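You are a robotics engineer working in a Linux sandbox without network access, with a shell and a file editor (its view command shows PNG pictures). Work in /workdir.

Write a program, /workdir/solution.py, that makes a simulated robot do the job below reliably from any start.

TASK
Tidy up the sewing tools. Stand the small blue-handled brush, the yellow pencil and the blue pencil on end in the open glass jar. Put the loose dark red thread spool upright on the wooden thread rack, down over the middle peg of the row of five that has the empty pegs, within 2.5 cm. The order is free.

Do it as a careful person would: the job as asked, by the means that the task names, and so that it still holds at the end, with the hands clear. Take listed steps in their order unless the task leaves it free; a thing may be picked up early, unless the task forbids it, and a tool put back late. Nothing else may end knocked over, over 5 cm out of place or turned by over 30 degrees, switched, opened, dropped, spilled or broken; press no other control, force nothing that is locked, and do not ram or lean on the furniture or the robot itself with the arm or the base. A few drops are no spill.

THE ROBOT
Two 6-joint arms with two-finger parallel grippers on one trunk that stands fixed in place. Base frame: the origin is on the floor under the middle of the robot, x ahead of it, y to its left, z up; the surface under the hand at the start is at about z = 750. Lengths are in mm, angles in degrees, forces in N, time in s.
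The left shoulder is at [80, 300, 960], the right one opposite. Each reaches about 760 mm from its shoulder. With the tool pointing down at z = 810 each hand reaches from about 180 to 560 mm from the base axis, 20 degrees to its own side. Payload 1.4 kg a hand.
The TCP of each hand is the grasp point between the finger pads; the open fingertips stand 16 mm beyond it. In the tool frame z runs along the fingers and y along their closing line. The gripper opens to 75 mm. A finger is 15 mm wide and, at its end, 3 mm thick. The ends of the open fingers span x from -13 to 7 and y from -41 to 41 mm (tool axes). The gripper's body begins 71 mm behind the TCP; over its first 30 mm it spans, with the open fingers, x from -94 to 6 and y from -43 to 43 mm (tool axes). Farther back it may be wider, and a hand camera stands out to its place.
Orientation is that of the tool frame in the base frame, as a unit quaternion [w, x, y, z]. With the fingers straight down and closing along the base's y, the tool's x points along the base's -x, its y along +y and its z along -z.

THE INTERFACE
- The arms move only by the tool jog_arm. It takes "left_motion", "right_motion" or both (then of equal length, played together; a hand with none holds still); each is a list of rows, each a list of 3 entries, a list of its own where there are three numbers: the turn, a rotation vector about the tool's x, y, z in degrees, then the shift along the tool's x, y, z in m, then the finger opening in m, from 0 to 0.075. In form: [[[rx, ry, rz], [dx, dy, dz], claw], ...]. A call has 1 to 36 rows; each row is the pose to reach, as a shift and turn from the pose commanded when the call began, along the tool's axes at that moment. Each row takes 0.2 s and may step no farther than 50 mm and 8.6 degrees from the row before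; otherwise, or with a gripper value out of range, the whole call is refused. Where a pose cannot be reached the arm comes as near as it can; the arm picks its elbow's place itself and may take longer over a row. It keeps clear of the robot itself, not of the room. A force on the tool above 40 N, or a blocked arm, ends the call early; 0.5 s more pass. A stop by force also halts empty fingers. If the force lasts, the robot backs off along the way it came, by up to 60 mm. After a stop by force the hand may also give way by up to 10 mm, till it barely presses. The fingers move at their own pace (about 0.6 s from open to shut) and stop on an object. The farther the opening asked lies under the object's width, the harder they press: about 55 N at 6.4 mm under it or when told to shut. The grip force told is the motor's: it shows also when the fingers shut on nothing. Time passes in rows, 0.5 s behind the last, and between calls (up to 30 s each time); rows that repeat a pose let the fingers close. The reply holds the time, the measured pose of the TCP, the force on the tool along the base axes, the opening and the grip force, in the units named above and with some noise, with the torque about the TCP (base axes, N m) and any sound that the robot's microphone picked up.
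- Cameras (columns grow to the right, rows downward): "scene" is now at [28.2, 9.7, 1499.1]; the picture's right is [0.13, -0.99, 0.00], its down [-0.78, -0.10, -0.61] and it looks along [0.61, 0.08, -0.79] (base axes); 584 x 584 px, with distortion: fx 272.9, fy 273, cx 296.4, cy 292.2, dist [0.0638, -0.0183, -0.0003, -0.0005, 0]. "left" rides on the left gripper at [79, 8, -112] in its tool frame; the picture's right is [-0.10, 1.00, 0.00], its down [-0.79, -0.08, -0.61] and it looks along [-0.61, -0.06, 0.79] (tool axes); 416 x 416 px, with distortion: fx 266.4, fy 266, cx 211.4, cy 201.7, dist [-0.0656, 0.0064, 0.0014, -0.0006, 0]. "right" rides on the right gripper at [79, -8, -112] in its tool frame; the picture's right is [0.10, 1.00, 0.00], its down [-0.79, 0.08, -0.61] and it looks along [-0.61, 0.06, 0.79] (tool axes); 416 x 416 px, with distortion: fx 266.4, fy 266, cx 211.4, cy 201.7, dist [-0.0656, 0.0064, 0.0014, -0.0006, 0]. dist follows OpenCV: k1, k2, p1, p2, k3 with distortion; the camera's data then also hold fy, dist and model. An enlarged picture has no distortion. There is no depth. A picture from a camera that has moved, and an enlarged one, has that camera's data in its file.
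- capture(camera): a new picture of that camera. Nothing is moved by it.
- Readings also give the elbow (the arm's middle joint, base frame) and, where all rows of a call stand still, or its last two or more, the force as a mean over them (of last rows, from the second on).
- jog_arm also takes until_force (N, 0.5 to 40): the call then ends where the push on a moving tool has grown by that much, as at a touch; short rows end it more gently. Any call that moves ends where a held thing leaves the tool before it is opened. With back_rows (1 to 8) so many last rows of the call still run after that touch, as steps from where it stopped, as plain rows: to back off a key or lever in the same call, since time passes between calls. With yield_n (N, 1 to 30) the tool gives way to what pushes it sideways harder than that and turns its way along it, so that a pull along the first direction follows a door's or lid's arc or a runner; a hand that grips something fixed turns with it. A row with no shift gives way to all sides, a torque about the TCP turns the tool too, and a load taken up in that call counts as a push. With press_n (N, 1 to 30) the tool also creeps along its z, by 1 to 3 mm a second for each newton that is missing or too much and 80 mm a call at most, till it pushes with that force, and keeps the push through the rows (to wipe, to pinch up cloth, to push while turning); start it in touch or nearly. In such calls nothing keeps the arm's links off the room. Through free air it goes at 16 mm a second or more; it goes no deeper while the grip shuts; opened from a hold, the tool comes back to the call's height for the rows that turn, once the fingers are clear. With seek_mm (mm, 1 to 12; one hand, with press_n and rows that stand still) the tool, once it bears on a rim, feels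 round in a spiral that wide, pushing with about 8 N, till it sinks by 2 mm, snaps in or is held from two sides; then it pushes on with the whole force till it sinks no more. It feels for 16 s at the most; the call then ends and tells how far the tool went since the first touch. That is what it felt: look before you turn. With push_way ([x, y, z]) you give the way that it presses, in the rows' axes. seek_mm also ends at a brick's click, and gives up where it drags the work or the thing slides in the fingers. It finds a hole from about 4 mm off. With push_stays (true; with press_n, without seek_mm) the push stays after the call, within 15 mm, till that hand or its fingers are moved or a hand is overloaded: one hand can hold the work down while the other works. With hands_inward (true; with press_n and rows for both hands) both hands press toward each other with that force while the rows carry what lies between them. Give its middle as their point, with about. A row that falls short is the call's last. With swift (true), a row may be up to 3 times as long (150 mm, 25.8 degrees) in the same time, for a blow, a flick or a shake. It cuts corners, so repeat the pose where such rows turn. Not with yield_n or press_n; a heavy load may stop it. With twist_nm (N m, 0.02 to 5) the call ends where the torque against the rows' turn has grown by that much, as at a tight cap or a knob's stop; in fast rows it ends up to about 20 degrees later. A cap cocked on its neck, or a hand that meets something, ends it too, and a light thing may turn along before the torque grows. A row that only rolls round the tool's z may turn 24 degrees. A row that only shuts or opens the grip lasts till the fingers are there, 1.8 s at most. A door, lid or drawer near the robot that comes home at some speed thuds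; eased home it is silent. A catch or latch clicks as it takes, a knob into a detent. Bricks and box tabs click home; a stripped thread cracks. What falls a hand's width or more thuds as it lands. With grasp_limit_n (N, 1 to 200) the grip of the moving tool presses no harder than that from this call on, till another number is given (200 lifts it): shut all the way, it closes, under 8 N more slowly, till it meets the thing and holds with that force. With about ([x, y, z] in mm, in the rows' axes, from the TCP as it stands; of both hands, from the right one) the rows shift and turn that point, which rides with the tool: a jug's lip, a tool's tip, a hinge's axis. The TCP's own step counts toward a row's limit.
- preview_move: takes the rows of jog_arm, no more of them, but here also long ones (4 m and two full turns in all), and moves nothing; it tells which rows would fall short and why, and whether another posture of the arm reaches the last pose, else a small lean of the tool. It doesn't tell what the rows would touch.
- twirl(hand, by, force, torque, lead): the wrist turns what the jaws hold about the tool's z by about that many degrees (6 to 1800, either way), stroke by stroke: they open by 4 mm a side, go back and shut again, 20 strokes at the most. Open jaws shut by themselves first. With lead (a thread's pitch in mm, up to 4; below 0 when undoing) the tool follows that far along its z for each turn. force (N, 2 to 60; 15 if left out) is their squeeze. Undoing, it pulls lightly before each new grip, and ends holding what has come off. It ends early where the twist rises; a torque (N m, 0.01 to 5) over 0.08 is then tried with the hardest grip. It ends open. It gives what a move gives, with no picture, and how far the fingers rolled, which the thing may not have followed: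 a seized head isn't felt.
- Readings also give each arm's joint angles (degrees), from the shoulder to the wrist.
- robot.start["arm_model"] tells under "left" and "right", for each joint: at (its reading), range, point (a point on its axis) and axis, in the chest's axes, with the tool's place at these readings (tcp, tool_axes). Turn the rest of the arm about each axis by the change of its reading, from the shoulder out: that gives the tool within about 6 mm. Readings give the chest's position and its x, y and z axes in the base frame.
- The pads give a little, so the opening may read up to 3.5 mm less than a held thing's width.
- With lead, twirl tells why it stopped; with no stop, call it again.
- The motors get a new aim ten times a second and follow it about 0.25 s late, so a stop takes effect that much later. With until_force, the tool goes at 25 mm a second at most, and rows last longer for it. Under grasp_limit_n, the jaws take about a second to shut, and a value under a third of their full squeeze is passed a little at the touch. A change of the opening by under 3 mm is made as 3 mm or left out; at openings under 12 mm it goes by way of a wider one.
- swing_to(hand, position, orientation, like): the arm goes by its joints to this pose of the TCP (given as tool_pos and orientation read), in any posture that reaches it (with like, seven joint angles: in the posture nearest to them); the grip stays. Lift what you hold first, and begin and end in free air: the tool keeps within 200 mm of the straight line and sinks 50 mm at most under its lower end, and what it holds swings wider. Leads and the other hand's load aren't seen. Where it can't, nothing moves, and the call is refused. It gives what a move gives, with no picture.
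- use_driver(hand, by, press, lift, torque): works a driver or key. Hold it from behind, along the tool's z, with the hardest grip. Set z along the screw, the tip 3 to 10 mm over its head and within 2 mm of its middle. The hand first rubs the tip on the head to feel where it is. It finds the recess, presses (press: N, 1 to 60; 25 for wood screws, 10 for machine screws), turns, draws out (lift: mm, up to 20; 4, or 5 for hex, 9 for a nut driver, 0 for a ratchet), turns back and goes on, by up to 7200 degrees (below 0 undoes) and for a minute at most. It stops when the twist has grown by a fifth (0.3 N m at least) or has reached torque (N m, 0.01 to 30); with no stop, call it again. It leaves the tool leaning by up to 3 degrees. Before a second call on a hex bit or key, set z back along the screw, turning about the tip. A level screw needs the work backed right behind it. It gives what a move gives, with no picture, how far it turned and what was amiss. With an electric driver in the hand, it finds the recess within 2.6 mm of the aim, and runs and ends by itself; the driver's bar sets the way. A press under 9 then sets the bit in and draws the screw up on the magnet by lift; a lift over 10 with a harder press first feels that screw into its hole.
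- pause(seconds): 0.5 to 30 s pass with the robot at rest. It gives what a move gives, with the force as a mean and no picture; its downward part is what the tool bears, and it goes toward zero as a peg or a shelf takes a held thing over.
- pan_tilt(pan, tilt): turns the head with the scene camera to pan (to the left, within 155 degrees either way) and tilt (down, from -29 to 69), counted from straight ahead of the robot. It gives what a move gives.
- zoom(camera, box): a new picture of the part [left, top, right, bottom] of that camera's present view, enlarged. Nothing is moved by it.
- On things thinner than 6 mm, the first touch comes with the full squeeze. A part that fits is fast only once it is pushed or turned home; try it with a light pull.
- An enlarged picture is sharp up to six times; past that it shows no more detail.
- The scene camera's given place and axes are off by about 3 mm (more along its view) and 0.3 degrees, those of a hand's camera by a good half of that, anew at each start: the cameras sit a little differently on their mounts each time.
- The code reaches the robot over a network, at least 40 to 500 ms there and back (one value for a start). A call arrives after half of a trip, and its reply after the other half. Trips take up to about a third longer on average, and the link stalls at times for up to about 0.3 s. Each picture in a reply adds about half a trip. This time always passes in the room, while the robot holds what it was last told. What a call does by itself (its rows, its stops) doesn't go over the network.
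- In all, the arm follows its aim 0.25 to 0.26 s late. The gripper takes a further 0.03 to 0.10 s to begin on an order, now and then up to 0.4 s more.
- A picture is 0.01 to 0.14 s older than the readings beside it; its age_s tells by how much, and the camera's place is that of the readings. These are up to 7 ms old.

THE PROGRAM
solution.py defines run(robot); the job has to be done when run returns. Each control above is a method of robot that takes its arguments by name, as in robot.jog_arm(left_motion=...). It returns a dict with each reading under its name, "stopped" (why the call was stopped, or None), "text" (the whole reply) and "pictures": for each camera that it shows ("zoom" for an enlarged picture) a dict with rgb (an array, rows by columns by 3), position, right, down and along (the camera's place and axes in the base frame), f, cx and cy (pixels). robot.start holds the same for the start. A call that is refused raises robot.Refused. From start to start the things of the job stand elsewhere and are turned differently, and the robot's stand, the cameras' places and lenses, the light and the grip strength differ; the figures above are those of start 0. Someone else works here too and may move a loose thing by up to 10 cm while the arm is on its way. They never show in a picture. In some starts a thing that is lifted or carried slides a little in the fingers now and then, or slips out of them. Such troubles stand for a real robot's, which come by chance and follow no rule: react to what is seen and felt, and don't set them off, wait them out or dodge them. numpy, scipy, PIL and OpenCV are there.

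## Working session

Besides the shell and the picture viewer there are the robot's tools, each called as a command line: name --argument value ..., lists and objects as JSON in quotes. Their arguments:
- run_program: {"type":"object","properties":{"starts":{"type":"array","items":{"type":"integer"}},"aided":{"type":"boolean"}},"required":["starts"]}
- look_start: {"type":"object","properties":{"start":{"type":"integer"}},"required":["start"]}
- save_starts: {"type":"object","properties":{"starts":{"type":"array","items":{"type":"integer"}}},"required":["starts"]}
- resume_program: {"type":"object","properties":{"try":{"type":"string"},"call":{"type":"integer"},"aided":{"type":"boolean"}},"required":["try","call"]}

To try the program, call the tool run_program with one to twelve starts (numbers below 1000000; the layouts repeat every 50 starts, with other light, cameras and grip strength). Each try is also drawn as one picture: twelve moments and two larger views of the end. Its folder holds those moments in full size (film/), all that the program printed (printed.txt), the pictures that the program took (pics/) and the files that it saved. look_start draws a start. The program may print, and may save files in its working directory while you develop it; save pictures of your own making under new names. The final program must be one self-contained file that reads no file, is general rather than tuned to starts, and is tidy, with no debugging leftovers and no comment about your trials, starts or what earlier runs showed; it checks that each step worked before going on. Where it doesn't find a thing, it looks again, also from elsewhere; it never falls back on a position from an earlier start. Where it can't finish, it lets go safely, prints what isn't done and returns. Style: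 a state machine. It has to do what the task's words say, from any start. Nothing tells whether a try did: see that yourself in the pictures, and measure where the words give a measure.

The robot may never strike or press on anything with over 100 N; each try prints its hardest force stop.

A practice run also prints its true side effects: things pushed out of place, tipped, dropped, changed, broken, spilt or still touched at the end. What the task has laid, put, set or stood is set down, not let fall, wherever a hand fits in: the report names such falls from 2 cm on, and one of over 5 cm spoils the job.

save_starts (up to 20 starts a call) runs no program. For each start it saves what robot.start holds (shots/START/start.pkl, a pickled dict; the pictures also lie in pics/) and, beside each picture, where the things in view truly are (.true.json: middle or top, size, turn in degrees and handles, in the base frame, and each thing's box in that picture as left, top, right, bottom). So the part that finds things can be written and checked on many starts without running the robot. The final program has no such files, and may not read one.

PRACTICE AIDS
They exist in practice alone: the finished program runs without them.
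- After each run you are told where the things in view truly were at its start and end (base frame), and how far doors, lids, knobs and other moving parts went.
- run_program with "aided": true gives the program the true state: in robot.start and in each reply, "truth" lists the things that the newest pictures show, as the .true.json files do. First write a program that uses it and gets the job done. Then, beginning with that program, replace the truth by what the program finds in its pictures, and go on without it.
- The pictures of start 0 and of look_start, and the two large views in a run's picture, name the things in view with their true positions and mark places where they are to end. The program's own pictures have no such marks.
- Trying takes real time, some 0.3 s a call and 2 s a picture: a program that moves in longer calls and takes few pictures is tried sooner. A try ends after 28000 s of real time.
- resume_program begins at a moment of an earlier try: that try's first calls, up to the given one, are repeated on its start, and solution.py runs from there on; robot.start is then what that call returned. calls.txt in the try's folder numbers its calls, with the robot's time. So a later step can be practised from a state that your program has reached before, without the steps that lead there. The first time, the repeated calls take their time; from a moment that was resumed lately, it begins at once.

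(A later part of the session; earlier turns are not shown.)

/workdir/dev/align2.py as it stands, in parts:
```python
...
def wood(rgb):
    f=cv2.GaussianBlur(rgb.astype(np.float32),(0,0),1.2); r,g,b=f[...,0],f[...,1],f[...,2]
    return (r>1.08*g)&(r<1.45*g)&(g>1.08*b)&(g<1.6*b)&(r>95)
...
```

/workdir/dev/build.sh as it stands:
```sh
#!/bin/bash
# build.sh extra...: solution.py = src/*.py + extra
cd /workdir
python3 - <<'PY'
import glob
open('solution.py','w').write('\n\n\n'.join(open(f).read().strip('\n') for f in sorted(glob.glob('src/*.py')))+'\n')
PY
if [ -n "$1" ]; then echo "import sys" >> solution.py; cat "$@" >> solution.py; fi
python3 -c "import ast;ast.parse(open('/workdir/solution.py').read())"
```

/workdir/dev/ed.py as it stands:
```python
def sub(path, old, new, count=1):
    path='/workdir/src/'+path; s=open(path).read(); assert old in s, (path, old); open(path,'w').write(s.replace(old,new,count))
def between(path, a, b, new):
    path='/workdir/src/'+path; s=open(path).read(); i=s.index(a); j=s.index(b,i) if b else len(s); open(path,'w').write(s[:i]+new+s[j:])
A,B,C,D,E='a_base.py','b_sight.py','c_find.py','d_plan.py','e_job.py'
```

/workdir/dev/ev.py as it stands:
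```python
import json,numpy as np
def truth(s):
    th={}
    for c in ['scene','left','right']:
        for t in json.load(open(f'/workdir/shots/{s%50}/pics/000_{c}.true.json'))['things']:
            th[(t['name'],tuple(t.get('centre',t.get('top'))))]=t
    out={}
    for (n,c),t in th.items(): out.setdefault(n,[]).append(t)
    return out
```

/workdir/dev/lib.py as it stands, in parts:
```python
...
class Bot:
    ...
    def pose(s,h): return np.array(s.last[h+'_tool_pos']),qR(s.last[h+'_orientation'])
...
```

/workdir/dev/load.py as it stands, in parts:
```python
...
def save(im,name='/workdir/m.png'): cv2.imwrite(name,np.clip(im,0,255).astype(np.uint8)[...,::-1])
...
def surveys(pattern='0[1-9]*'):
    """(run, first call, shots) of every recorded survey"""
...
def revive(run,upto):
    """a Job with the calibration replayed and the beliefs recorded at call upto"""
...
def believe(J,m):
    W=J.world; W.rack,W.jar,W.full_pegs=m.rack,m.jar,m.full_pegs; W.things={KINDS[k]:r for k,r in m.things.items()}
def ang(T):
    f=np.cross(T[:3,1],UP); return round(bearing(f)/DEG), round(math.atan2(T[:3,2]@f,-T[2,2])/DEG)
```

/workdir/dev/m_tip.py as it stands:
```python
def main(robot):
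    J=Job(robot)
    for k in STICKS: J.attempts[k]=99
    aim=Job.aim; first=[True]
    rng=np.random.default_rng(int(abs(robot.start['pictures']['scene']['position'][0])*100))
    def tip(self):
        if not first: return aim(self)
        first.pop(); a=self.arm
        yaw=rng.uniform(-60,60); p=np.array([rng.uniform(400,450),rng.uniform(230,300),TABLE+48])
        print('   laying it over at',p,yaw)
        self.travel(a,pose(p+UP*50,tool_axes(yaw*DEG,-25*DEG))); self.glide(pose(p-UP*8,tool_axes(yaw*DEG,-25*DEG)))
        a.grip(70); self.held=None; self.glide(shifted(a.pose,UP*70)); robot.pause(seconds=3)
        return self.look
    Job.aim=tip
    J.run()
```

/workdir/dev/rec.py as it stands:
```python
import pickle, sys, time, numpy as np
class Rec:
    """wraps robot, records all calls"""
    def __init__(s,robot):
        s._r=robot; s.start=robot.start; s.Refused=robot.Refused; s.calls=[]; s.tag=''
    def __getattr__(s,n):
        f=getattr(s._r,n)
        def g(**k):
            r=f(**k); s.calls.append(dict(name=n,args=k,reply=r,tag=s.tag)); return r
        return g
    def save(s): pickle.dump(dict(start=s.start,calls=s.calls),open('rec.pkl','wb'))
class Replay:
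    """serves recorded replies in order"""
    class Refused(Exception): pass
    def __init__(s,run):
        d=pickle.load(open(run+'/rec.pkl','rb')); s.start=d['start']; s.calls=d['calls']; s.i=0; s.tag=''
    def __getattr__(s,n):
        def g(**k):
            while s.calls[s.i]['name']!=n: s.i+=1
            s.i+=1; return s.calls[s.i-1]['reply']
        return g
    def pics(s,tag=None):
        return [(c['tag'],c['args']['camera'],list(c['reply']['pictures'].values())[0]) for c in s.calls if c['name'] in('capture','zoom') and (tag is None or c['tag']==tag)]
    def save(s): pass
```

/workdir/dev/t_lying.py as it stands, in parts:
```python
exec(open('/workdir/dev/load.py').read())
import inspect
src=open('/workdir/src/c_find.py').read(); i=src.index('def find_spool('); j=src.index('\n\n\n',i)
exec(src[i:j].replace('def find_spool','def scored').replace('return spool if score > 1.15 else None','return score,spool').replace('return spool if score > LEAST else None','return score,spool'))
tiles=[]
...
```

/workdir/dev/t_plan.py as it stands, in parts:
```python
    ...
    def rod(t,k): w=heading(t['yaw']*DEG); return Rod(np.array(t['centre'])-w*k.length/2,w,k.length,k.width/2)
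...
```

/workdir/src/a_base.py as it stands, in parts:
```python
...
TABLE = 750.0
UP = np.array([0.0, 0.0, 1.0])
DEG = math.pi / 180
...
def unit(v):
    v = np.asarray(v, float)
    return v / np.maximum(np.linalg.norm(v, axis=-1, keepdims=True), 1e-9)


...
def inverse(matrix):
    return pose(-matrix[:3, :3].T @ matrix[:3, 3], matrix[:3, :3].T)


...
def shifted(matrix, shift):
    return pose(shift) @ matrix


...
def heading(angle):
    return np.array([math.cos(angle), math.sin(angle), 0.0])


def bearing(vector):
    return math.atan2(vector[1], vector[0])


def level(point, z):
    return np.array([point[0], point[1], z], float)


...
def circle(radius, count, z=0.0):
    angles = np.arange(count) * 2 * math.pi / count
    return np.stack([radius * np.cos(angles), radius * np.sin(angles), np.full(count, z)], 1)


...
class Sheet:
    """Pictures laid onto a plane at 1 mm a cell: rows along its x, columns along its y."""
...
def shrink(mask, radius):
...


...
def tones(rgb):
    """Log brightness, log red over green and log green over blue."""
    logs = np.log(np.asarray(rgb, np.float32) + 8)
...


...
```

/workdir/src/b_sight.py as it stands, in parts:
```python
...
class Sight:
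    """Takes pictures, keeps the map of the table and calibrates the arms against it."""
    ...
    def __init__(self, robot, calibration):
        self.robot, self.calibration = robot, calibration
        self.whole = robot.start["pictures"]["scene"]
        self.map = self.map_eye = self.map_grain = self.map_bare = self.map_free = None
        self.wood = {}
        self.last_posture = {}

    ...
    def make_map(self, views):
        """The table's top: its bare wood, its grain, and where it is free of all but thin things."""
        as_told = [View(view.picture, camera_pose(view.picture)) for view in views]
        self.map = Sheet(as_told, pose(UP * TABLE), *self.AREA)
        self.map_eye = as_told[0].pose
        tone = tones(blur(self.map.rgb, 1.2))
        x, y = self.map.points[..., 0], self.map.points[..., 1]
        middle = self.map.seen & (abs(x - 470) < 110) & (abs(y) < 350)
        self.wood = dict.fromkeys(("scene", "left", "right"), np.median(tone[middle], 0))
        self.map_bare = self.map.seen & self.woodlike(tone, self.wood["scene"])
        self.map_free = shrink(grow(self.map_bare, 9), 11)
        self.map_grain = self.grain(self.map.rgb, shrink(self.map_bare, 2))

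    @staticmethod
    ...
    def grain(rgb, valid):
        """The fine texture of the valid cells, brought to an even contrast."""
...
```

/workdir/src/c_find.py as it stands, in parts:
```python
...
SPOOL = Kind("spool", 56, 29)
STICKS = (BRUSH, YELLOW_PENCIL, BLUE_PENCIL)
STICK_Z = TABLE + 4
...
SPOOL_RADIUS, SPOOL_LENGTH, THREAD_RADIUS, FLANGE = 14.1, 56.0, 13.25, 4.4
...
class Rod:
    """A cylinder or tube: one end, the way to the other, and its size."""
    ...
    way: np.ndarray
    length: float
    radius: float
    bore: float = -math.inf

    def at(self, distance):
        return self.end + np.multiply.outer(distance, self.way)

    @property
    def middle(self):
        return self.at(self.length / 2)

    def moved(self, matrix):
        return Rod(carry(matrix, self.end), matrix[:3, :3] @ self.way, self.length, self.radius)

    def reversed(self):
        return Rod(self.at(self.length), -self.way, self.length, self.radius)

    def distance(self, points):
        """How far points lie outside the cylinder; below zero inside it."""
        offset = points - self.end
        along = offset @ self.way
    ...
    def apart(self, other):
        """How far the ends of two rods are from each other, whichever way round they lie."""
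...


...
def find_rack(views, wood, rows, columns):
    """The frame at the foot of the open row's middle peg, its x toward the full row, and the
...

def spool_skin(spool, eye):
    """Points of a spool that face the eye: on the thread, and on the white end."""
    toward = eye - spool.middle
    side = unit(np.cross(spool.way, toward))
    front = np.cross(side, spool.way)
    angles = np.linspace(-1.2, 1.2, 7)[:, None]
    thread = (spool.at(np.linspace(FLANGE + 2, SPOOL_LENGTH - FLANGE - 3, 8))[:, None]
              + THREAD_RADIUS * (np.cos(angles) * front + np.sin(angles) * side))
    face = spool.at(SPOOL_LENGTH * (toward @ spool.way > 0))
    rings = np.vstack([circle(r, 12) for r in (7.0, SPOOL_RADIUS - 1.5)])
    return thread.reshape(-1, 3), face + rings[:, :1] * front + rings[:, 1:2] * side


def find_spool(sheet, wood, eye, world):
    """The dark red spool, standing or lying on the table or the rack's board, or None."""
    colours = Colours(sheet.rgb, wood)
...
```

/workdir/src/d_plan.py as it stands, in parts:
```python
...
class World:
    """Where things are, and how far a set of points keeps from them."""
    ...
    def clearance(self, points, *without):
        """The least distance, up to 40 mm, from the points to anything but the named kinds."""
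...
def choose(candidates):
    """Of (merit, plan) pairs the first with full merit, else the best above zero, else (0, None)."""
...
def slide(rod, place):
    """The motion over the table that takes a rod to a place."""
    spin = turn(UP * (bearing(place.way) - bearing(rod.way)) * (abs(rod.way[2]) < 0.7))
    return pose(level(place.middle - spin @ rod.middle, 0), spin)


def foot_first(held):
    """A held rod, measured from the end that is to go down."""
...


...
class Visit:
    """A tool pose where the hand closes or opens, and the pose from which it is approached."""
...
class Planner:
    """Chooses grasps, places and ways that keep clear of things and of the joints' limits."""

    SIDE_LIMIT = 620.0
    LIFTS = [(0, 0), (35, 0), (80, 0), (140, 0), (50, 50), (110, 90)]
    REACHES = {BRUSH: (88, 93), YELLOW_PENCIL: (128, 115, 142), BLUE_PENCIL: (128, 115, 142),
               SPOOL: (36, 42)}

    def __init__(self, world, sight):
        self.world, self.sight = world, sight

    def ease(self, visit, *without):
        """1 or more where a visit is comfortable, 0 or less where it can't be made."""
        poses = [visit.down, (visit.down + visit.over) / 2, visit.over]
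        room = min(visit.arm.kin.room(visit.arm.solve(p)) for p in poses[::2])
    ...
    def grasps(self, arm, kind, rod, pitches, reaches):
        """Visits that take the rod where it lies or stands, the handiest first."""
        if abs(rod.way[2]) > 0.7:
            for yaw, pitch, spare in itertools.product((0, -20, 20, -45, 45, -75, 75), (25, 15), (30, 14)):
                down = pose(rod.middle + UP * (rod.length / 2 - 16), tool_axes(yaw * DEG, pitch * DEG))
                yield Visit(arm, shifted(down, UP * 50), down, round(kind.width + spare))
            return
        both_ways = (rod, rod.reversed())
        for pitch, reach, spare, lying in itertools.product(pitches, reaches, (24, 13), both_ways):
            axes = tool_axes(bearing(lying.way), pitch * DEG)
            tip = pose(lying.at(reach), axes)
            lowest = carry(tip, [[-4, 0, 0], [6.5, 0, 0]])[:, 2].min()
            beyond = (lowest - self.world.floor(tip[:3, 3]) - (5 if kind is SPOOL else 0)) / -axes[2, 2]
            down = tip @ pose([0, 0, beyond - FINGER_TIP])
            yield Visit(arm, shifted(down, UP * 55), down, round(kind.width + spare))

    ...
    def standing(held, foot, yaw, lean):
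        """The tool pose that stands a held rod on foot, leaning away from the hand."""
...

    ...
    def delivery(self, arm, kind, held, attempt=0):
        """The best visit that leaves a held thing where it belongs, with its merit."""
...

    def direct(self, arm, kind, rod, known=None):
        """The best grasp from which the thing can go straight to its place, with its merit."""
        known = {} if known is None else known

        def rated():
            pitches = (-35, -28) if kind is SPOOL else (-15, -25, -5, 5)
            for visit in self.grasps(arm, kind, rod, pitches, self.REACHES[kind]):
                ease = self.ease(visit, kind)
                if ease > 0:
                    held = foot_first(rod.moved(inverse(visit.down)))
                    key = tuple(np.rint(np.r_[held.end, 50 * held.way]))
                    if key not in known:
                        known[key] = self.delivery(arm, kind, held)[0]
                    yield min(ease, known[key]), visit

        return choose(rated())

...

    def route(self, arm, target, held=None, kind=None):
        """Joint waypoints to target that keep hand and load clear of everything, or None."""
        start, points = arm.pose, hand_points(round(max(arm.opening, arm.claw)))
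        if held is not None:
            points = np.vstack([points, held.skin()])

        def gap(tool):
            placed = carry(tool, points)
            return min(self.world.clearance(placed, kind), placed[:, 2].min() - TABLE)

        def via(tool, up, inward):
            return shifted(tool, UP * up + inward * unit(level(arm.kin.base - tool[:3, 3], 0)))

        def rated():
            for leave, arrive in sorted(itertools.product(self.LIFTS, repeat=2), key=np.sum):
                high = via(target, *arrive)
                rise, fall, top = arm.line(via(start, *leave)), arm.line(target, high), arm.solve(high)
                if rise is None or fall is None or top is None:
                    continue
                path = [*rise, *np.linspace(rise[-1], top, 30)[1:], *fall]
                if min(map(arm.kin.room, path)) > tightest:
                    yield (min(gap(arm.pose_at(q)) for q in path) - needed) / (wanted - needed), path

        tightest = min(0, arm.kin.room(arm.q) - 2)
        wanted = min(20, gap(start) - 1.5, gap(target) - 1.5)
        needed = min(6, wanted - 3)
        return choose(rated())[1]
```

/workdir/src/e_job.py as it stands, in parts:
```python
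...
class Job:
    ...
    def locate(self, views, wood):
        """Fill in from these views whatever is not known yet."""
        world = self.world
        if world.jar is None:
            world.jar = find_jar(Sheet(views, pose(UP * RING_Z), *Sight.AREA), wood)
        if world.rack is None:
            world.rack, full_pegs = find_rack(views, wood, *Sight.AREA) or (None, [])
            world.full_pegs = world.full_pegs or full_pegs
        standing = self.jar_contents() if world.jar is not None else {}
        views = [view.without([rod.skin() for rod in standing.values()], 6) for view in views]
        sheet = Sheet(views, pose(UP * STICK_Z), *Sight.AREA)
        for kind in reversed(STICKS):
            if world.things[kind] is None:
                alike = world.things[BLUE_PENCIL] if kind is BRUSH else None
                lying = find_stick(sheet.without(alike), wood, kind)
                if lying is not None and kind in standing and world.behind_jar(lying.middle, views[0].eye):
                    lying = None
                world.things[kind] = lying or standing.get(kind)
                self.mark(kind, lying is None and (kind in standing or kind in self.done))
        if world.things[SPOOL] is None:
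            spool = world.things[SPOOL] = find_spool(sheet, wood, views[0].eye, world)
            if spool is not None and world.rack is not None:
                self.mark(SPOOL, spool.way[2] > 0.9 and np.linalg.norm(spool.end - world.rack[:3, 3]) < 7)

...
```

View /workdir/m.png

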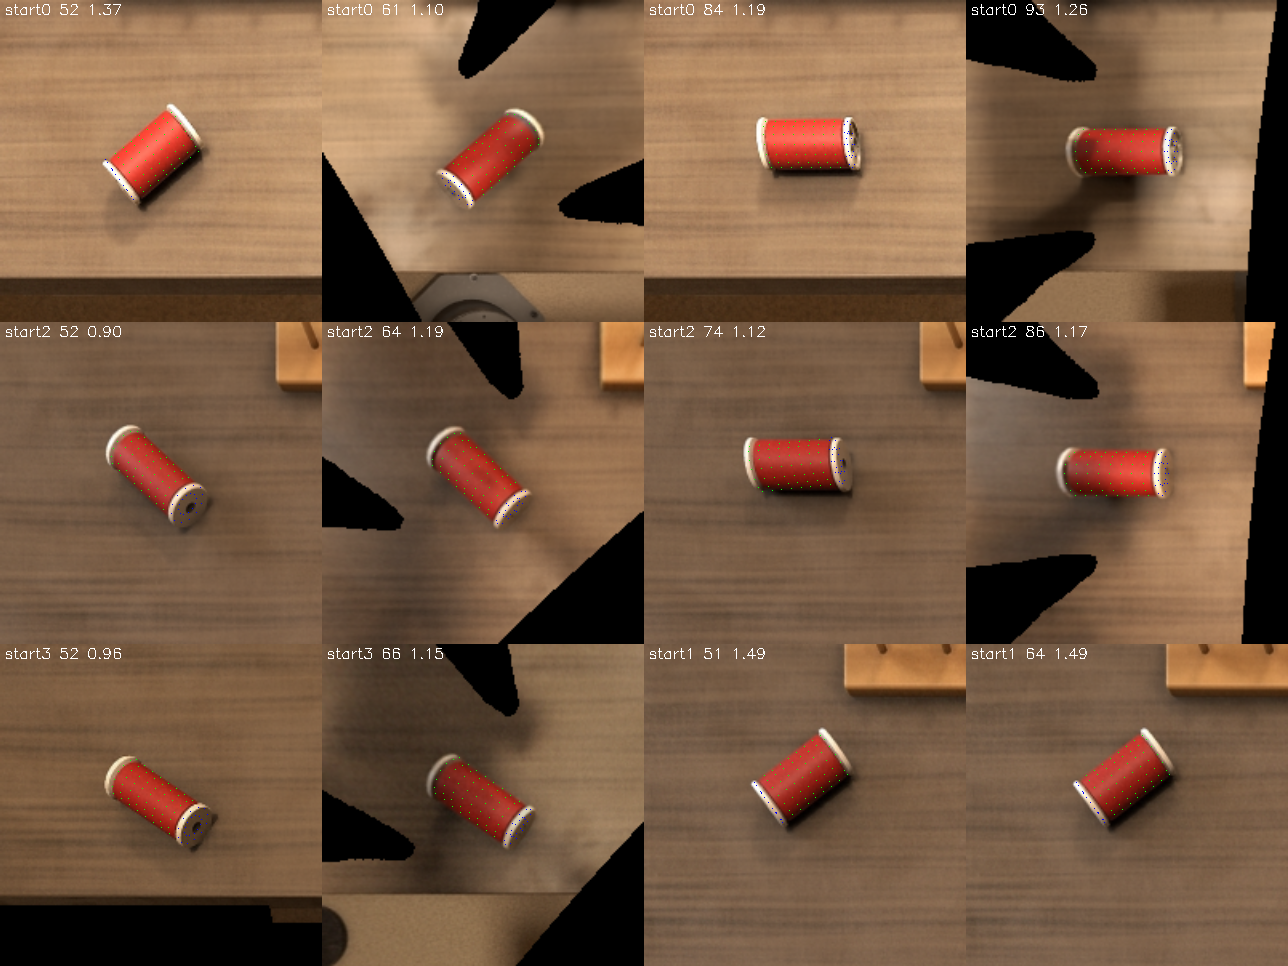

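```bash
cd /workdir && python3 - <<'EOF'
exec(open('dev/ed.py').read())
between(C,'def spool_skin(','def find_spool(','''def spool_skin(spool, eye):
    """Points of a spool that face the eye: on the thread, and on the white that is lit from above."""
    side = unit(np.cross(spool.way, eye - spool.middle))
    front = np.cross(side, spool.way)
    angles = np.linspace(-1.2, 1.2, 7)[:, None]
    outward = np.cos(angles) * front + np.sin(angles) * side
    thread = spool.at(np.linspace(FLANGE + 2, SPOOL_LENGTH - FLANGE - 3, 8))[:, None] + THREAD_RADIUS * outward
    if spool.upright:
        white = spool.at(SPOOL_LENGTH) + np.vstack([circle(r, 12) for r in (7.0, SPOOL_RADIUS - 1.5)])
    else:
        white = spool.at(np.array([FLANGE / 2, SPOOL_LENGTH - FLANGE / 2]))[:, None] + SPOOL_RADIUS * outward
    return thread.reshape(-1, 3), white.reshape(-1, 3)


''')
sub(C,'''    def moved(self, matrix):
        return Rod(carry''','''    @property
    def upright(self):
        return abs(self.way[2]) > 0.7

    def moved(self, matrix):
        return Rod(carry''')
sub(C,'''    thread = spool.at(np.linspace(FLANGE + 2, SPOOL_LENGTH - FLANGE - 3, 8))[:, None] + THREAD_RADIUS * outward
''','''    axis = spool.at(np.linspace(FLANGE + 2, SPOOL_LENGTH - FLANGE - 3, 8))
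    thread = axis[:, None] + THREAD_RADIUS * outward
''')
sub(D,'(abs(rod.way[2]) < 0.7))','(not rod.upright))')
sub(D,'if abs(rod.way[2]) > 0.7:','if rod.upright:')
sub(E,'spool.way[2] > 0.9 and np.linalg','spool.upright and np.linalg')
EOF
python3 dev/t_lying.py 015_start0:51,61,82,93:414,237 015_start2:51,64,73,86:412,295 015_start3:51,66:307,334 015_start1:51,61:410,248
cat > dev/t_spool.py <<'EOF'
exec(open('/workdir/dev/load.py').read())
src=open('/workdir/src/c_find.py').read(); i=src.index('def find_spool('); j=src.index('\n\n\n',i)
exec(src[i:j].replace('def find_spool','def scored').replace('return spool if score > 1.15 else None','return score,spool,max([s for s,r in found if not r.upright],default=0),max([s for s,r in found if r.apart(spool)>60],default=0)'))
last={}
for run,i0,S in surveys(sys.argv[1]): last.setdefault(run,[]).append(S)
for run,L in last.items():
    out=[]
    for S in (L[0],L[-1]):
        views=[s.view for s in S[:8]]; W=World(); wood=S[0].wood['scene']; W.rack,W.full_pegs=find_rack(views,wood,*Sight.AREA)
        sc,r,lying,other=scored(Sheet(views,pose(UP*STICK_Z),*Sight.AREA),wood,views[0].eye,W)
        out.append(f"{sc:.2f} up={r.upright} lying {lying:.2f} other {other:.2f}")
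    print(run,*out,sep='   ',flush=True)
EOF
python3 dev/t_spool.py '014*'
```

```text
015_start0 52 scene 1.3 (array([412.24, 238.77, 764.1 ]), array([-0.67,  0.74,  0.  ]))
015_start0 61 left 1.25 (array([412.06, 238.68, 764.1 ]), array([-0.67,  0.74,  0.  ]))
015_start0 84 scene 1.35 (array([419.4 , 230.72, 764.1 ]), array([0., 1., 0.]))
015_start0 93 left 1.27 (array([419.02, 230.81, 764.1 ]), array([0., 1., 0.]))
015_start2 52 scene 1.4 (array([410.14, 293.63, 764.1 ]), array([0.67, 0.74, 0.  ]))
015_start2 64 left 1.39 (array([410.46, 293.63, 764.1 ]), array([0.67, 0.74, 0.  ]))
015_start2 74 scene 1.41 (array([418.58, 294.58, 764.1 ]), array([0., 1., 0.]))
015_start2 86 left 1.32 (array([418.34, 294.99, 764.1 ]), array([0., 1., 0.]))
015_start3 52 scene 1.42 (array([305.49, 330.04, 764.1 ]), array([0.59, 0.81, 0.  ]))
015_start3 66 left 1.17 (array([305.09, 330.47, 764.1 ]), array([0.59, 0.81, 0.  ]))
015_start1 51 scene 1.37 (array([421.79, 246.43, 764.1 ]), array([-0.59,  0.81,  0.  ]))
015_start1 64 scene 1.37 (array([421.79, 246.43, 764.1 ]), array([-0.59,  0.81,  0.  ]))
014_start12   1.70 up=True lying 1.02 other 0.00   0.57 up=False lying 0.57 other 0.53
014_start14   1.68 up=True lying 1.00 other 0.00   0.58 up=False lying 0.58 other 0.49
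014_start15   1.67 up=True lying 0.99 other 0.00   0.58 up=False lying 0.58 other 0.54
014_start17   1.70 up=True lying 1.04 other 0.00   0.57 up=False lying 0.57 other 0.53
014_start18   1.65 up=True lying 1.00 other 0.00   0.56 up=False lying 0.56 other 0.49
014_start19   1.65 up=True lying 1.02 other 0.00   0.57 up=False lying 0.57 other 0.52
014_start20   1.68 up=True lying 1.01 other 0.00   0.58 up=False lying 0.58 other 0.51
014_start21   1.68 up=True lying 1.01 other 0.00   0.55 up=False lying 0.55 other 0.51
014_start22   1.67 up=True lying 1.00 other 0.00   0.58 up=False lying 0.58 other 0.49
014_start23   1.63 up=True lying 0.96 other 0.00   0.57 up=False lying 0.57 other 0.51
014_start24   1.63 up=True lying 0.98 other 0.61   0.53 up=False lying 0.53 other 0.53
014_start7   1.67 up=True lying 1.00 other 0.00   0.56 up=False lying 0.56 other 0.51
```

```bash
cd /workdir && python3 - <<'EOF'
exec(open('dev/ed.py').read())
sub(C,'score > 1.15','score > 1.05')
between(D,'    def direct(self','    def route(self','''    def free_spots(self, arm, rod, rows, columns):
        """Spots on the arm's side of the table, those near the rod and easy to reach first."""
        spots = [level((x, y * arm.kin.sense), rod.middle[2]) for x in rows for y in columns]
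        return sorted(spots, key=lambda spot: np.linalg.norm(spot - rod.middle) + abs(spot[0] - 420))

    def room_for(self, rod, kind, margin):
        """Whether the rod would be on bare wood, so far from everything else."""
        skin = rod.skin()
        return self.sight.map.at(self.sight.map_roomy, skin).all() and self.world.clearance(skin, kind) > margin

    def righting(self, arm, held):
        """The best visit that stands a spool, taken up lying, on the table, with its merit."""
        def rated():
            for x, y in itertools.product((480, 520, 440, 560), (-330, -380, -280, -230, -430, -180)):
                foot = level((x, y * arm.kin.sense), TABLE + 2)
                if self.room_for(Rod(foot, UP, SPOOL_LENGTH, SPOOL_RADIUS), SPOOL, 35):
                    down = self.standing(held, foot, bearing(foot - arm.kin.base), 8 * DEG)
                    visit = Visit(arm, shifted(down, UP * 55), down, round(SPOOL.width + 24))
                    yield self.ease(visit, SPOOL), visit

        return choose(rated())

    def direct(self, arm, kind, rod, known=None):
        """The best grasp from which the thing can be stood on end, with its merit.

        It goes straight to its place, but for a lying spool, which is first stood on the table.
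        """
        known = {} if known is None else known

        def onward(held):
            if kind is SPOOL and not rod.upright:
                return self.righting(arm, held)
            return self.delivery(arm, kind, held)[0], None

        def rated():
            pitches = (-28, -33) if kind is SPOOL else (-15, -25, -5, 5)
            for visit in self.grasps(arm, kind, rod, pitches, self.REACHES[kind]):
                ease = self.ease(visit, kind)
                if ease > 0:
                    held = foot_first(rod.moved(inverse(visit.down)))
                    key = tuple(np.rint(np.r_[held.end, 50 * held.way]))
                    if key not in known:
                        known[key] = onward(held)
                    yield min(ease, known[key][0]), (visit, known[key][1])

        return choose(rated())

    def resting_places(self, arm, kind, rod, merit):
        """Places on bare wood from which that arm could take the rod with at least this merit."""
        known = {}
        spots = [level((x, y * arm.kin.sense), rod.middle[2])
                 for x in range(340, 521, 20) for y in range(-400, 61, 25)]
        for spot in sorted(spots, key=lambda p: np.linalg.norm(p - rod.middle) + abs(p[0] - 420)):
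            for way in (heading(angle * DEG) for angle in (90, 60, 120, 30, 150)):
                place = Rod(spot - way * rod.length / 2, way, rod.length, rod.radius)
                if self.room_for(place, kind, 25) and self.direct(arm, kind, place, known)[0] >= merit:
                    yield place

    def detour(self, arms, kind, rod, merit_here):
        """A grasp, and a place to lay the thing down where the first arm can take it better."""
        places = (list(itertools.islice(self.resting_places(arms[0], kind, rod, 1), 60))
                  or list(itertools.islice(self.resting_places(arms[0], kind, rod, merit_here + 0.15), 60)))
        reaches = np.array([0.5, 0.62, 0.38, 0.75, 0.25, 0.88, 0.12]) * rod.length

        def rated():
            for arm in arms:
                for visit in self.grasps(arm, kind, rod, (0, 15, -15, 30, 45), reaches):
                    ease = self.ease(visit, kind)
                    if ease > 0:
                        merit, rest = choose((self.ease(rest, kind), rest) for rest in
                                             (visit.moved(slide(rod, lying)) for place in places
                                              for lying in (place, place.reversed())))
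                        yield min(ease, merit), (visit, rest)

        return choose(rated())

    def plan(self, arms, kind, rod):
        """A grasp and, where the thing has to be set down and taken anew, the place for that."""
        merit, visits = self.direct(arms[0], kind, rod)
        if merit < 0.6:
            other_merit, others = self.detour(arms, kind, rod, merit)
            if other_merit > merit:
                return others
        return visits or (None, None)

''')
between(D,'    def free_spots(','    def room_for(','')
sub(B,'''        self.map_grain = self.grain(self.map.rgb, shrink(self.map_bare, 2))
''','''        self.map_roomy = shrink(self.map_free, 29)
        self.map_grain = self.grain(self.map.rgb, shrink(self.map_bare, 2))
''')
sub(B,'''        self.map = self.map_eye = self.map_grain = self.map_bare = self.map_free = None
''','''        self.map = self.map_eye = self.map_grain = None
        self.map_bare = self.map_free = self.map_roomy = None
''')
sub(D,'SPOOL: (36, 42)}','SPOOL: (42, 36)}')
EOF
sed -i 's/^P.sight.map_free=P.sight.map_bare=\(.*\)$/P.sight.map_free=P.sight.map_bare=\1; P.sight.map_roomy=shrink(P.sight.map_free,29)/' dev/t_plan.py
cat > dev/t_plan2.py <<'EOF'
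exec(open('/workdir/dev/load.py').read())
J,m=revive(sys.argv[1],45); believe(J,m); P=J.planner; W=J.world
rng=np.random.default_rng(0); print('rack',W.rack[:3,3])
for k in STICKS: W.things[k]=None
for n in range(int(sys.argv[2])):
    while 1:
        w=heading(rng.uniform(0,7)); rod=Rod(np.array([rng.uniform(330,600),rng.uniform(50,420),764.1])-w*28,w,56,14.1)
        if W.clearance(rod.skin(),SPOOL)>1 and P.sight.map.at(P.sight.map_free,rod.middle): break
    W.things[SPOOL]=rod; t=time.time(); v,rest=P.plan((J.left,J.right),SPOOL,rod)
    print(rod.middle[:2].round(),round(bearing(w)/DEG)%180,'gap',round(W.clearance(rod.skin(),SPOOL)),v and (v.arm.side[0],ang(v.down),round(P.ease(v,SPOOL),2)),rest and (rest.down[:3,3].round(),ang(rest.down),round(P.ease(rest,SPOOL),2)),'%.1fs'%(time.time()-t))
EOF
python3 dev/t_plan2.py 015_start1 16
```

```text
rack [499.42 117.47 762.  ]
[403.  65.] 75 gap 40 ('l', (75, -28), 1) (array([480., 330., 798.]), (4, 54), 1) 0.0s
[550. 388.] 7 gap 40 ('l', (7, 15), 1) (array([420., 398., 771.]), (90, 15), 1) 1.3s
[339. 320.] 164 gap 40 ('l', (-16, -28), 1) (array([480., 330., 798.]), (4, 54), 1) 0.0s
[444.  60.] 120 gap 6 ('l', (-60, 15), 1) (array([428.,  64., 771.]), (-120, 15), 1) 1.5s
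[511. 289.] 50 gap 37 ('l', (50, 0), 1) (array([420., 307., 770.]), (90, 0), 1) 1.0s
[434. 419.] 67 gap 40 ('l', (-113, -28), np.float64(0.73)) (array([480., 330., 798.]), (4, 54), 1) 0.1s
[515. 291.] 33 gap 40 ('l', (33, 0), 1) (array([420., 307., 770.]), (90, 0), 1) 1.0s
[435. 100.] 96 gap 24 ('l', (-84, 15), 1) (array([420., 102., 771.]), (-90, 15), 1) 1.5s
[570. 396.] 15 gap 40 ('l', (15, 15), 1) (array([420., 402., 771.]), (-90, 15), 1) 1.4s
[421. 195.] 58 gap 29 ('l', (-122, -28), 1) (array([480., 330., 798.]), (4, 54), 1) 0.0s
[391. 281.] 177 gap 40 ('l', (-3, 0), 1) (array([420., 275., 770.]), (90, 0), 1) 1.0s
[555. 341.] 34 gap 40 ('l', (34, 15), 1) (array([420., 348., 771.]), (90, 15), 1) 1.1s
[371. 217.] 135 gap 40 ('l', (-45, 0), 1) (array([420., 225., 770.]), (-90, 0), 1) 1.1s
[392.  69.] 139 gap 40 ('l', (-41, 0), 1) (array([417.,  69., 770.]), (60, 0), 1) 1.3s
[384.  84.] 162 gap 40 ('l', (-18, 0), 1) (array([420.,  75., 770.]), (-120, 0), 1) 1.2s
[411. 299.] 53 gap 40 ('l', (-127, -28), 1) (array([480., 330., 798.]), (4, 54), 1) 0.0s
```

```bash
cd /workdir && sed -i 's/p=np.array(\[rng.uniform(400,450),rng.uniform(230,300),TABLE+48\])/p=np.array([rng.uniform(410,460),self.world.rack[1,3]+rng.uniform(170,200),TABLE+48])/' dev/m_tip.py && dev/build.sh dev/wrap.py dev/m_tip.py
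```

```text
(no output)
```

run_program --starts '[1,2,3]'

```text
start 1: the program ran to its end; ended at 260 s after 130 calls; force stops 0; side effects: spool red tipped; picture: runs/016_start1/film.png
truly, at the start (base frame, mm): lint brush middle [364.0, -58.0, 753.0], turned -34.0 degrees; button jar middle [658.0, -227.0, 796.0], turned 140.0 degrees; pencil middle [531.0, -91.0, 754.0], turned 71.0 degrees; pencil middle [546.0, -291.0, 754.0], turned 90.0 degrees; thread spool middle [500.0, 260.0, 778.0], turned 90.0 degrees; free thread peg top [498.0, 120.0, 762.0], turned -90.0 degrees; thread spool middle [420.0, 500.0, 778.0], turned 90.0 degrees; thread spool middle [542.0, 200.0, 790.0], turned 129.0 degrees; thread spool middle [542.0, 160.0, 790.0], turned 46.0 degrees; thread spool middle [542.0, 120.0, 790.0], turned -161.0 degrees; thread spool middle [498.0, 40.0, 790.0], turned -61.0 degrees; thread stand middle [520.0, 120.0, 773.0], turned -90.0 degrees; thread spool middle [542.0, 80.0, 790.0], turned -27.0 degrees; thread spool middle [420.0, 600.0, 778.0], turned 90.0 degrees; thread spool middle [542.0, 40.0, 790.0], turned -136.0 degrees; bobbin middle [618.0, 135.0, 760.0], turned 90.0 degrees
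truly, at the end (base frame, mm): lint brush middle [364.0, -58.0, 753.0], turned -34.0 degrees; button jar middle [658.0, -227.0, 796.0], turned 140.0 degrees; pencil middle [531.0, -91.0, 754.0], turned 71.0 degrees; pencil middle [546.0, -291.0, 754.0], turned 90.0 degrees; thread spool middle [497.0, 120.0, 790.0], turned -100.0 degrees; free thread peg top [498.0, 120.0, 762.0], turned -90.0 degrees; thread spool middle [420.0, 500.0, 778.0], turned 90.0 degrees; thread spool middle [420.0, 600.0, 778.0], turned 90.0 degrees; monitor power button middle [365.0, -745.0, 888.0], slid to -0.0 (shut 0.0, open 2.0); monitor middle [535.0, -780.0, 962.0], turned 90.0 degrees
truly, parts that move: bobbin box lid turns from 0 (shut) to 120 (open) degrees: -0 at the start, -0 to -0 on the way, -0 at the end; remote button one slides from 0 (shut) to 2 (open) mm: -0 at the start, -0 to -0 on the way, -0 at the end; remote button two slides from 0 (shut) to 2 (open) mm: -0 at the start, -0 to -0 on the way, -0 at the end; hem gauge slider slides from 0 (shut) to 100 (open) mm: 0 at the start, 0 to 0 on the way, 0 at the end; monitor power button slides from 0 (shut) to 2 (open) mm: -0 at the start, -0 to -0 on the way, -0 at the end

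start 2: the program ran to its end; ended at 240 s after 131 calls; force stops 0; side effects: none; picture: runs/016_start2/film.png
truly, at the start (base frame, mm): lint brush middle [333.0, -77.0, 753.0], turned 42.0 degrees; button jar middle [652.0, -204.0, 796.0], turned 175.0 degrees; pencil middle [416.0, 17.0, 754.0], turned -106.0 degrees; pencil middle [502.0, -355.0, 754.0], turned -9.0 degrees; thread spool middle [500.0, 260.0, 778.0], turned 90.0 degrees; free thread peg top [498.0, 120.0, 762.0], turned -90.0 degrees; thread spool middle [420.0, 500.0, 778.0], turned 90.0 degrees; thread spool middle [542.0, 200.0, 790.0], turned 129.0 degrees; thread spool middle [542.0, 160.0, 790.0], turned 46.0 degrees; thread spool middle [542.0, 120.0, 790.0], turned -161.0 degrees; thread stand middle [520.0, 120.0, 773.0], turned -90.0 degrees; thread spool middle [498.0, 40.0, 790.0], turned -61.0 degrees; thread spool middle [542.0, 80.0, 790.0], turned -27.0 degrees; thread spool middle [420.0, 600.0, 778.0], turned 90.0 degrees; thread spool middle [542.0, 40.0, 790.0], turned -136.0 degrees; bobbin middle [618.0, 135.0, 760.0], turned 90.0 degrees
truly, at the end (base frame, mm): lint brush middle [333.0, -77.0, 753.0], turned 42.0 degrees; button jar middle [652.0, -204.0, 796.0], turned 175.0 degrees; pencil middle [416.0, 17.0, 754.0], turned -106.0 degrees; pencil middle [502.0, -355.0, 754.0], turned -9.0 degrees; thread spool middle [497.0, 120.0, 790.0], turned 107.0 degrees; free thread peg top [498.0, 120.0, 762.0], turned -90.0 degrees; thread spool middle [420.0, 500.0, 778.0], turned 90.0 degrees; thread spool middle [420.0, 600.0, 778.0], turned 90.0 degrees; monitor power button middle [365.0, -745.0, 888.0], slid to -0.0 (shut 0.0,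 open 2.0); monitor middle [535.0, -780.0, 962.0], turned 90.0 degrees
truly, parts that move: bobbin box lid turns from 0 (shut) to 120 (open) degrees: -0 at the start, -0 to -0 on the way, -0 at the end; remote button one slides from 0 (shut) to 2 (open) mm: -0 at the start, -0 to -0 on the way, -0 at the end; remote button two slides from 0 (shut) to 2 (open) mm: -0 at the start, -0 to -0 on the way, -0 at the end; hem gauge slider slides from 0 (shut) to 100 (open) mm: 0 at the start, 0 to 0 on the way, 0 at the end; monitor power button slides from 0 (shut) to 2 (open) mm: -0 at the start, -0 to -0 on the way, -0 at the end

start 3: the program ran to its end; ended at 171 s after 87 calls; force stops 0; side effects: none; picture: runs/016_start3/film.png
truly, at the start (base frame, mm): lint brush middle [360.0, 33.0, 753.0], turned 139.0 degrees; button jar middle [549.0, -207.0, 796.0], turned 86.0 degrees; pencil middle [377.0, -34.0, 754.0], turned 179.0 degrees; pencil middle [443.0, -297.0, 754.0], turned 13.0 degrees; thread spool middle [450.0, 310.0, 778.0], turned 90.0 degrees; free thread peg top [448.0, 170.0, 762.0], turned -90.0 degrees; thread spool middle [492.0, 250.0, 790.0], turned 129.0 degrees; thread spool middle [492.0, 210.0, 790.0], turned 46.0 degrees; thread spool middle [492.0, 170.0, 790.0], turned -161.0 degrees; thread stand middle [470.0, 170.0, 773.0], turned -90.0 degrees; button middle [541.0, -219.0, 756.0], turned 80.0 degrees; button middle [543.0, -194.0, 756.0], turned 83.0 degrees; thread spool middle [492.0, 130.0, 790.0], turned -27.0 degrees; button middle [563.0, -208.0, 756.0], turned 29.0 degrees; thread spool middle [448.0, 90.0, 790.0], turned -61.0 degrees; bobbin middle [568.0, 185.0, 760.0], turned 90.0 degrees
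truly, at the end (base frame, mm): lint brush middle [360.0, 33.0, 753.0], turned 139.0 degrees; button jar middle [549.0, -207.0, 796.0], turned 86.0 degrees; pencil middle [377.0, -34.0, 754.0], turned 179.0 degrees; pencil middle [443.0, -297.0, 754.0], turned 13.0 degrees; thread spool middle [447.0, 171.0, 790.0], turned 90.0 degrees; free thread peg top [448.0, 170.0, 762.0], turned -90.0 degrees; thread spool middle [370.0, 550.0, 778.0], turned 90.0 degrees; thread spool middle [370.0, 650.0, 778.0], turned 90.0 degrees; monitor middle [485.0, -730.0, 962.0], turned 90.0 degrees; thread spool middle [492.0, 250.0, 790.0], turned 129.0 degrees; remote button two middle [559.0, -484.0, 766.0], slid to -0.0 (shut 0.0, open 2.0); remote button one middle [573.0, -473.0, 766.0], slid to -0.0 (shut 0.0, open 2.0); remote control middle [575.0, -490.0, 759.0], turned -142.0 degrees; thread spool middle [492.0, 210.0, 790.0], turned 46.0 degrees
truly, parts that move: remote button two slides from 0 (shut) to 2 (open) mm: -0 at the start, -0 to -0 on the way, -0 at the end; remote next button slides from 0 (shut) to 2 (open) mm: -0 at the start, -0 to -0 on the way, -0 at the end; remote ok button slides from 0 (shut) to 2 (open) mm: -0 at the start, -0 to -0 on the way, -0 at the end; iron heat dial turns from 0 (shut) to 270 (open) degrees: 0 at the start, 0 to 0 on the way, 0 at the end; remote button one slides from 0 (shut) to 2 (open) mm: -0 at the start, -0 to -0 on the way, -0 at the end; remote back button slides from 0 (shut) to 2 (open) mm: -0 at the start, -0 to -0 on the way, -0 at the end; bobbin box lid turns from 0 (shut) to 120 (open) degrees: -0 at the start, -0 to -0 on the way, -0 at the end; remote power button slides from 0 (shut) to 2 (open) mm: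 -0 at the start, -0 to -0 on the way, -0 at the end
```

```bash
cd /workdir && for s in 1 2 3; do echo == $s; sed -n '/laying it/,$p' runs/016_start$s/out.txt | sed -e "s/'brus.*'spoo/'spoo/; s/jar \[.*//" | grep -vE "\] (look|select|confirm|grasp)|rack" | cut -c1-120 | head -30; done
```

```text
== 1
   laying it over at [427.7 290.8 798. ] -54.33661256020537
   seen {'spoo': [426, 291, 764]} 
[60] approach spool left [425.8 291.2 770. ] (-54, 0) o53 REST [420. 300. 770.]
   gripped 28.1
[66] lay_down spool
   seen {'spoo': [417, 299, 764]} 
[80] approach spool left [417.3 315.9 770.1] (90, -28) o53 REST [480.3 330.  797.6]
   gripped 27.8
[86] lay_down spool
   seen {'spoo': [480, 328, 778]} 
[100] approach spool left [480.2 327.6 790. ] (0, 25) o59 
   gripped 27.6
[106] aim spool
   spool held Rod([12.9 -0.4 35.9] [-39.5   0.  -91.9]) 2.2
   spool held Rod([13.1 -0.2 35.2] [-38.7  -0.  -92.2]) 1.1
   spool held Rod([13.  -0.1 35.9] [-39.4  -0.2 -91.9]) 1.0
   spool held Rod([12.8 -0.1 36.2] [-39.5   0.  -91.9]) 0.4
   spool held Rod([12.8 -0.2 36.6] [-40.   -0.  -91.6]) 0.6
[116] thread spool
[119] release spool
   seen {'spoo']
[130] finish spool
Not done: brush, yellow pencil, blue pencil
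== 2
   laying it over at [420.9 315.5 798. ] 48.07045939314854
   seen {'spoo': [418, 312, 764]} 
[60] approach spool left [418.4 312.5 770. ] (48, 0) o53 REST [420. 300. 770.]
   gripped 27.9
[66] lay_down spool
   seen {'spoo': [421, 298, 764]} 
[79] approach spool left [420.5 315.1 770.1] (90, -28) o53 REST [480.3 330.  797.6]
   gripped 27.6
[85] lay_down spool
   seen {'spoo': [485, 331, 778]} 
[99] approach spool left [485.5 330.7 790. ] (0, 25) o59 
   gripped 27.6
[105] aim spool
   spool held Rod([10.3  0.8 34.4] [-39.8  -0.3 -91.8]) 3.3
   spool held Rod([10.1  1.1 35.1] [-40.   -0.4 -91.6]) 0.8
   spool held Rod([10.3  0.8 36. ] [-41.   -0.4 -91.2]) 1.3
   spool held Rod([10.2  0.9 35.6] [-40.5  -0.6 -91.4]) 0.6
   spool held Rod([10.4  1.2 36. ] [-40.9  -0.5 -91.3]) 0.6
   spool held Rod([10.3  1.1 36. ] [-40.9  -0.6 -91.3]) 0.2
[117] thread spool
[120] release spool
   seen {'spoo']
[131] finish spool
Not done: brush, yellow pencil, blue pencil
== 3
   laying it over at [428.4 346.1 798. ] 43.54708298206836
Setback in tip: no clear way
[46] recover spool
[46] lay_down spool
   seen {'spoo': [450, 309, 778]} 
[59] approach spool left [449.9 309.  790. ] (0, 25) o59 
   gripped 27.9
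[65] aim spool
   spool held Rod([12.   0.  36.5] [-40.8   0.  -91.3]) 2.9
   spool held Rod([12.  -0.1 37.4] [-41.7  -0.1 -90.9]) 1.2
   spool held Rod([11.7  0.2 38.1] [-41.8   0.  -90.9]) 0.9
   spool held Rod([12.  -0.2 37.7] [-41.7  -0.2 -90.9]) 0.8
[73] thread spool
[76] release spool
   seen {'spoo']
[87] finish spool
Not done: brush, yellow pencil, blue pencil
```

```bash
cd /workdir && cat > dev/t_face.py <<'EOF'
exec(open('/workdir/dev/load.py').read())
tiles=[]
for run,i0,S in surveys(sys.argv[1]):
    if i0<45 or i0>110: continue
    views=[s.view for s in S[:8]]; W=World(); wood=S[0].wood['scene']; W.rack,W.full_pegs=S[0].rack,S[0].full_pegs
    sh=Sheet(views,pose(UP*STICK_Z),(280,600),(150,450)); eye=views[0].eye; r=find_spool(sh,wood,eye,W)
    if r is None or r.upright: continue
    if (eye-r.middle)@r.way<0: r=r.reversed()
    c=r.at(56); side=np.cross(UP,r.way); facing=unit(eye-c)@r.way
    F=Sheet(views,pose(c,np.c_[-UP,side,np.cross(-UP,side)]),(-18,19),(-18,19))
    L=tones(F.rgb)[...,0]; rr=np.hypot(*np.mgrid[-18:19,-18:19])
    v=L[(rr>6)&(rr<11)]
    im=cv2.resize(F.rgb,None,fx=4,fy=4,interpolation=cv2.INTER_CUBIC); cv2.putText(im,f"{facing:.2f} {v.std():.2f}",(2,12),0,.45,(0,255,255),1); tiles.append(im)
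    print(run,i0,round(facing,2),round(v.std(),2),np.percentile(v,[10,25,50,75,90])-np.median(v))
while len(tiles)%8: tiles.append(tiles[0]*0)
save(np.vstack([np.hstack(tiles[i:i+8]) for i in range(0,len(tiles),8)]))
EOF
python3 dev/t_face.py '01[56]*'
```

```text
015_start0 52 0.06 0.13 [-0.15 -0.08  0.    0.1   0.16]
015_start0 64 0.06 0.12 [-0.13 -0.07  0.    0.11  0.16]
015_start0 84 0.24 0.5 [-0.85 -0.48 -0.    0.28  0.47]
015_start0 103 0.23 0.46 [-0.78 -0.32  0.    0.31  0.54]
015_start1 64 0.01 0.22 [-0.3  -0.16  0.    0.23  0.29]
015_start1 84 0.26 0.33 [-0.42 -0.25 -0.    0.25  0.49]
015_start1 103 0.25 0.3 [-0.38 -0.2   0.    0.18  0.37]
015_start2 52 0.52 0.07 [-0.12 -0.07  0.    0.05  0.07]
015_start2 74 0.3 0.06 [-0.1  -0.06  0.    0.05  0.07]
015_start2 96 0.31 0.07 [-0.13 -0.08 -0.    0.04  0.05]
015_start3 52 0.48 0.07 [-0.13 -0.05  0.    0.03  0.05]
015_start3 69 0.48 0.06 [-0.11 -0.05  0.    0.03  0.06]
015_start3 99 0.48 0.07 [-0.12 -0.06  0.    0.03  0.06]
016_start1 52 -0.03 0.15 [-0.24 -0.12  0.    0.1   0.13]
016_start1 72 0.31 0.27 [-0.32 -0.17  0.    0.21  0.37]
016_start2 52 0.54 0.07 [-0.11 -0.06  0.    0.04  0.06]
016_start2 71 0.31 0.07 [-0.1  -0.07  0.    0.05  0.07]
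```

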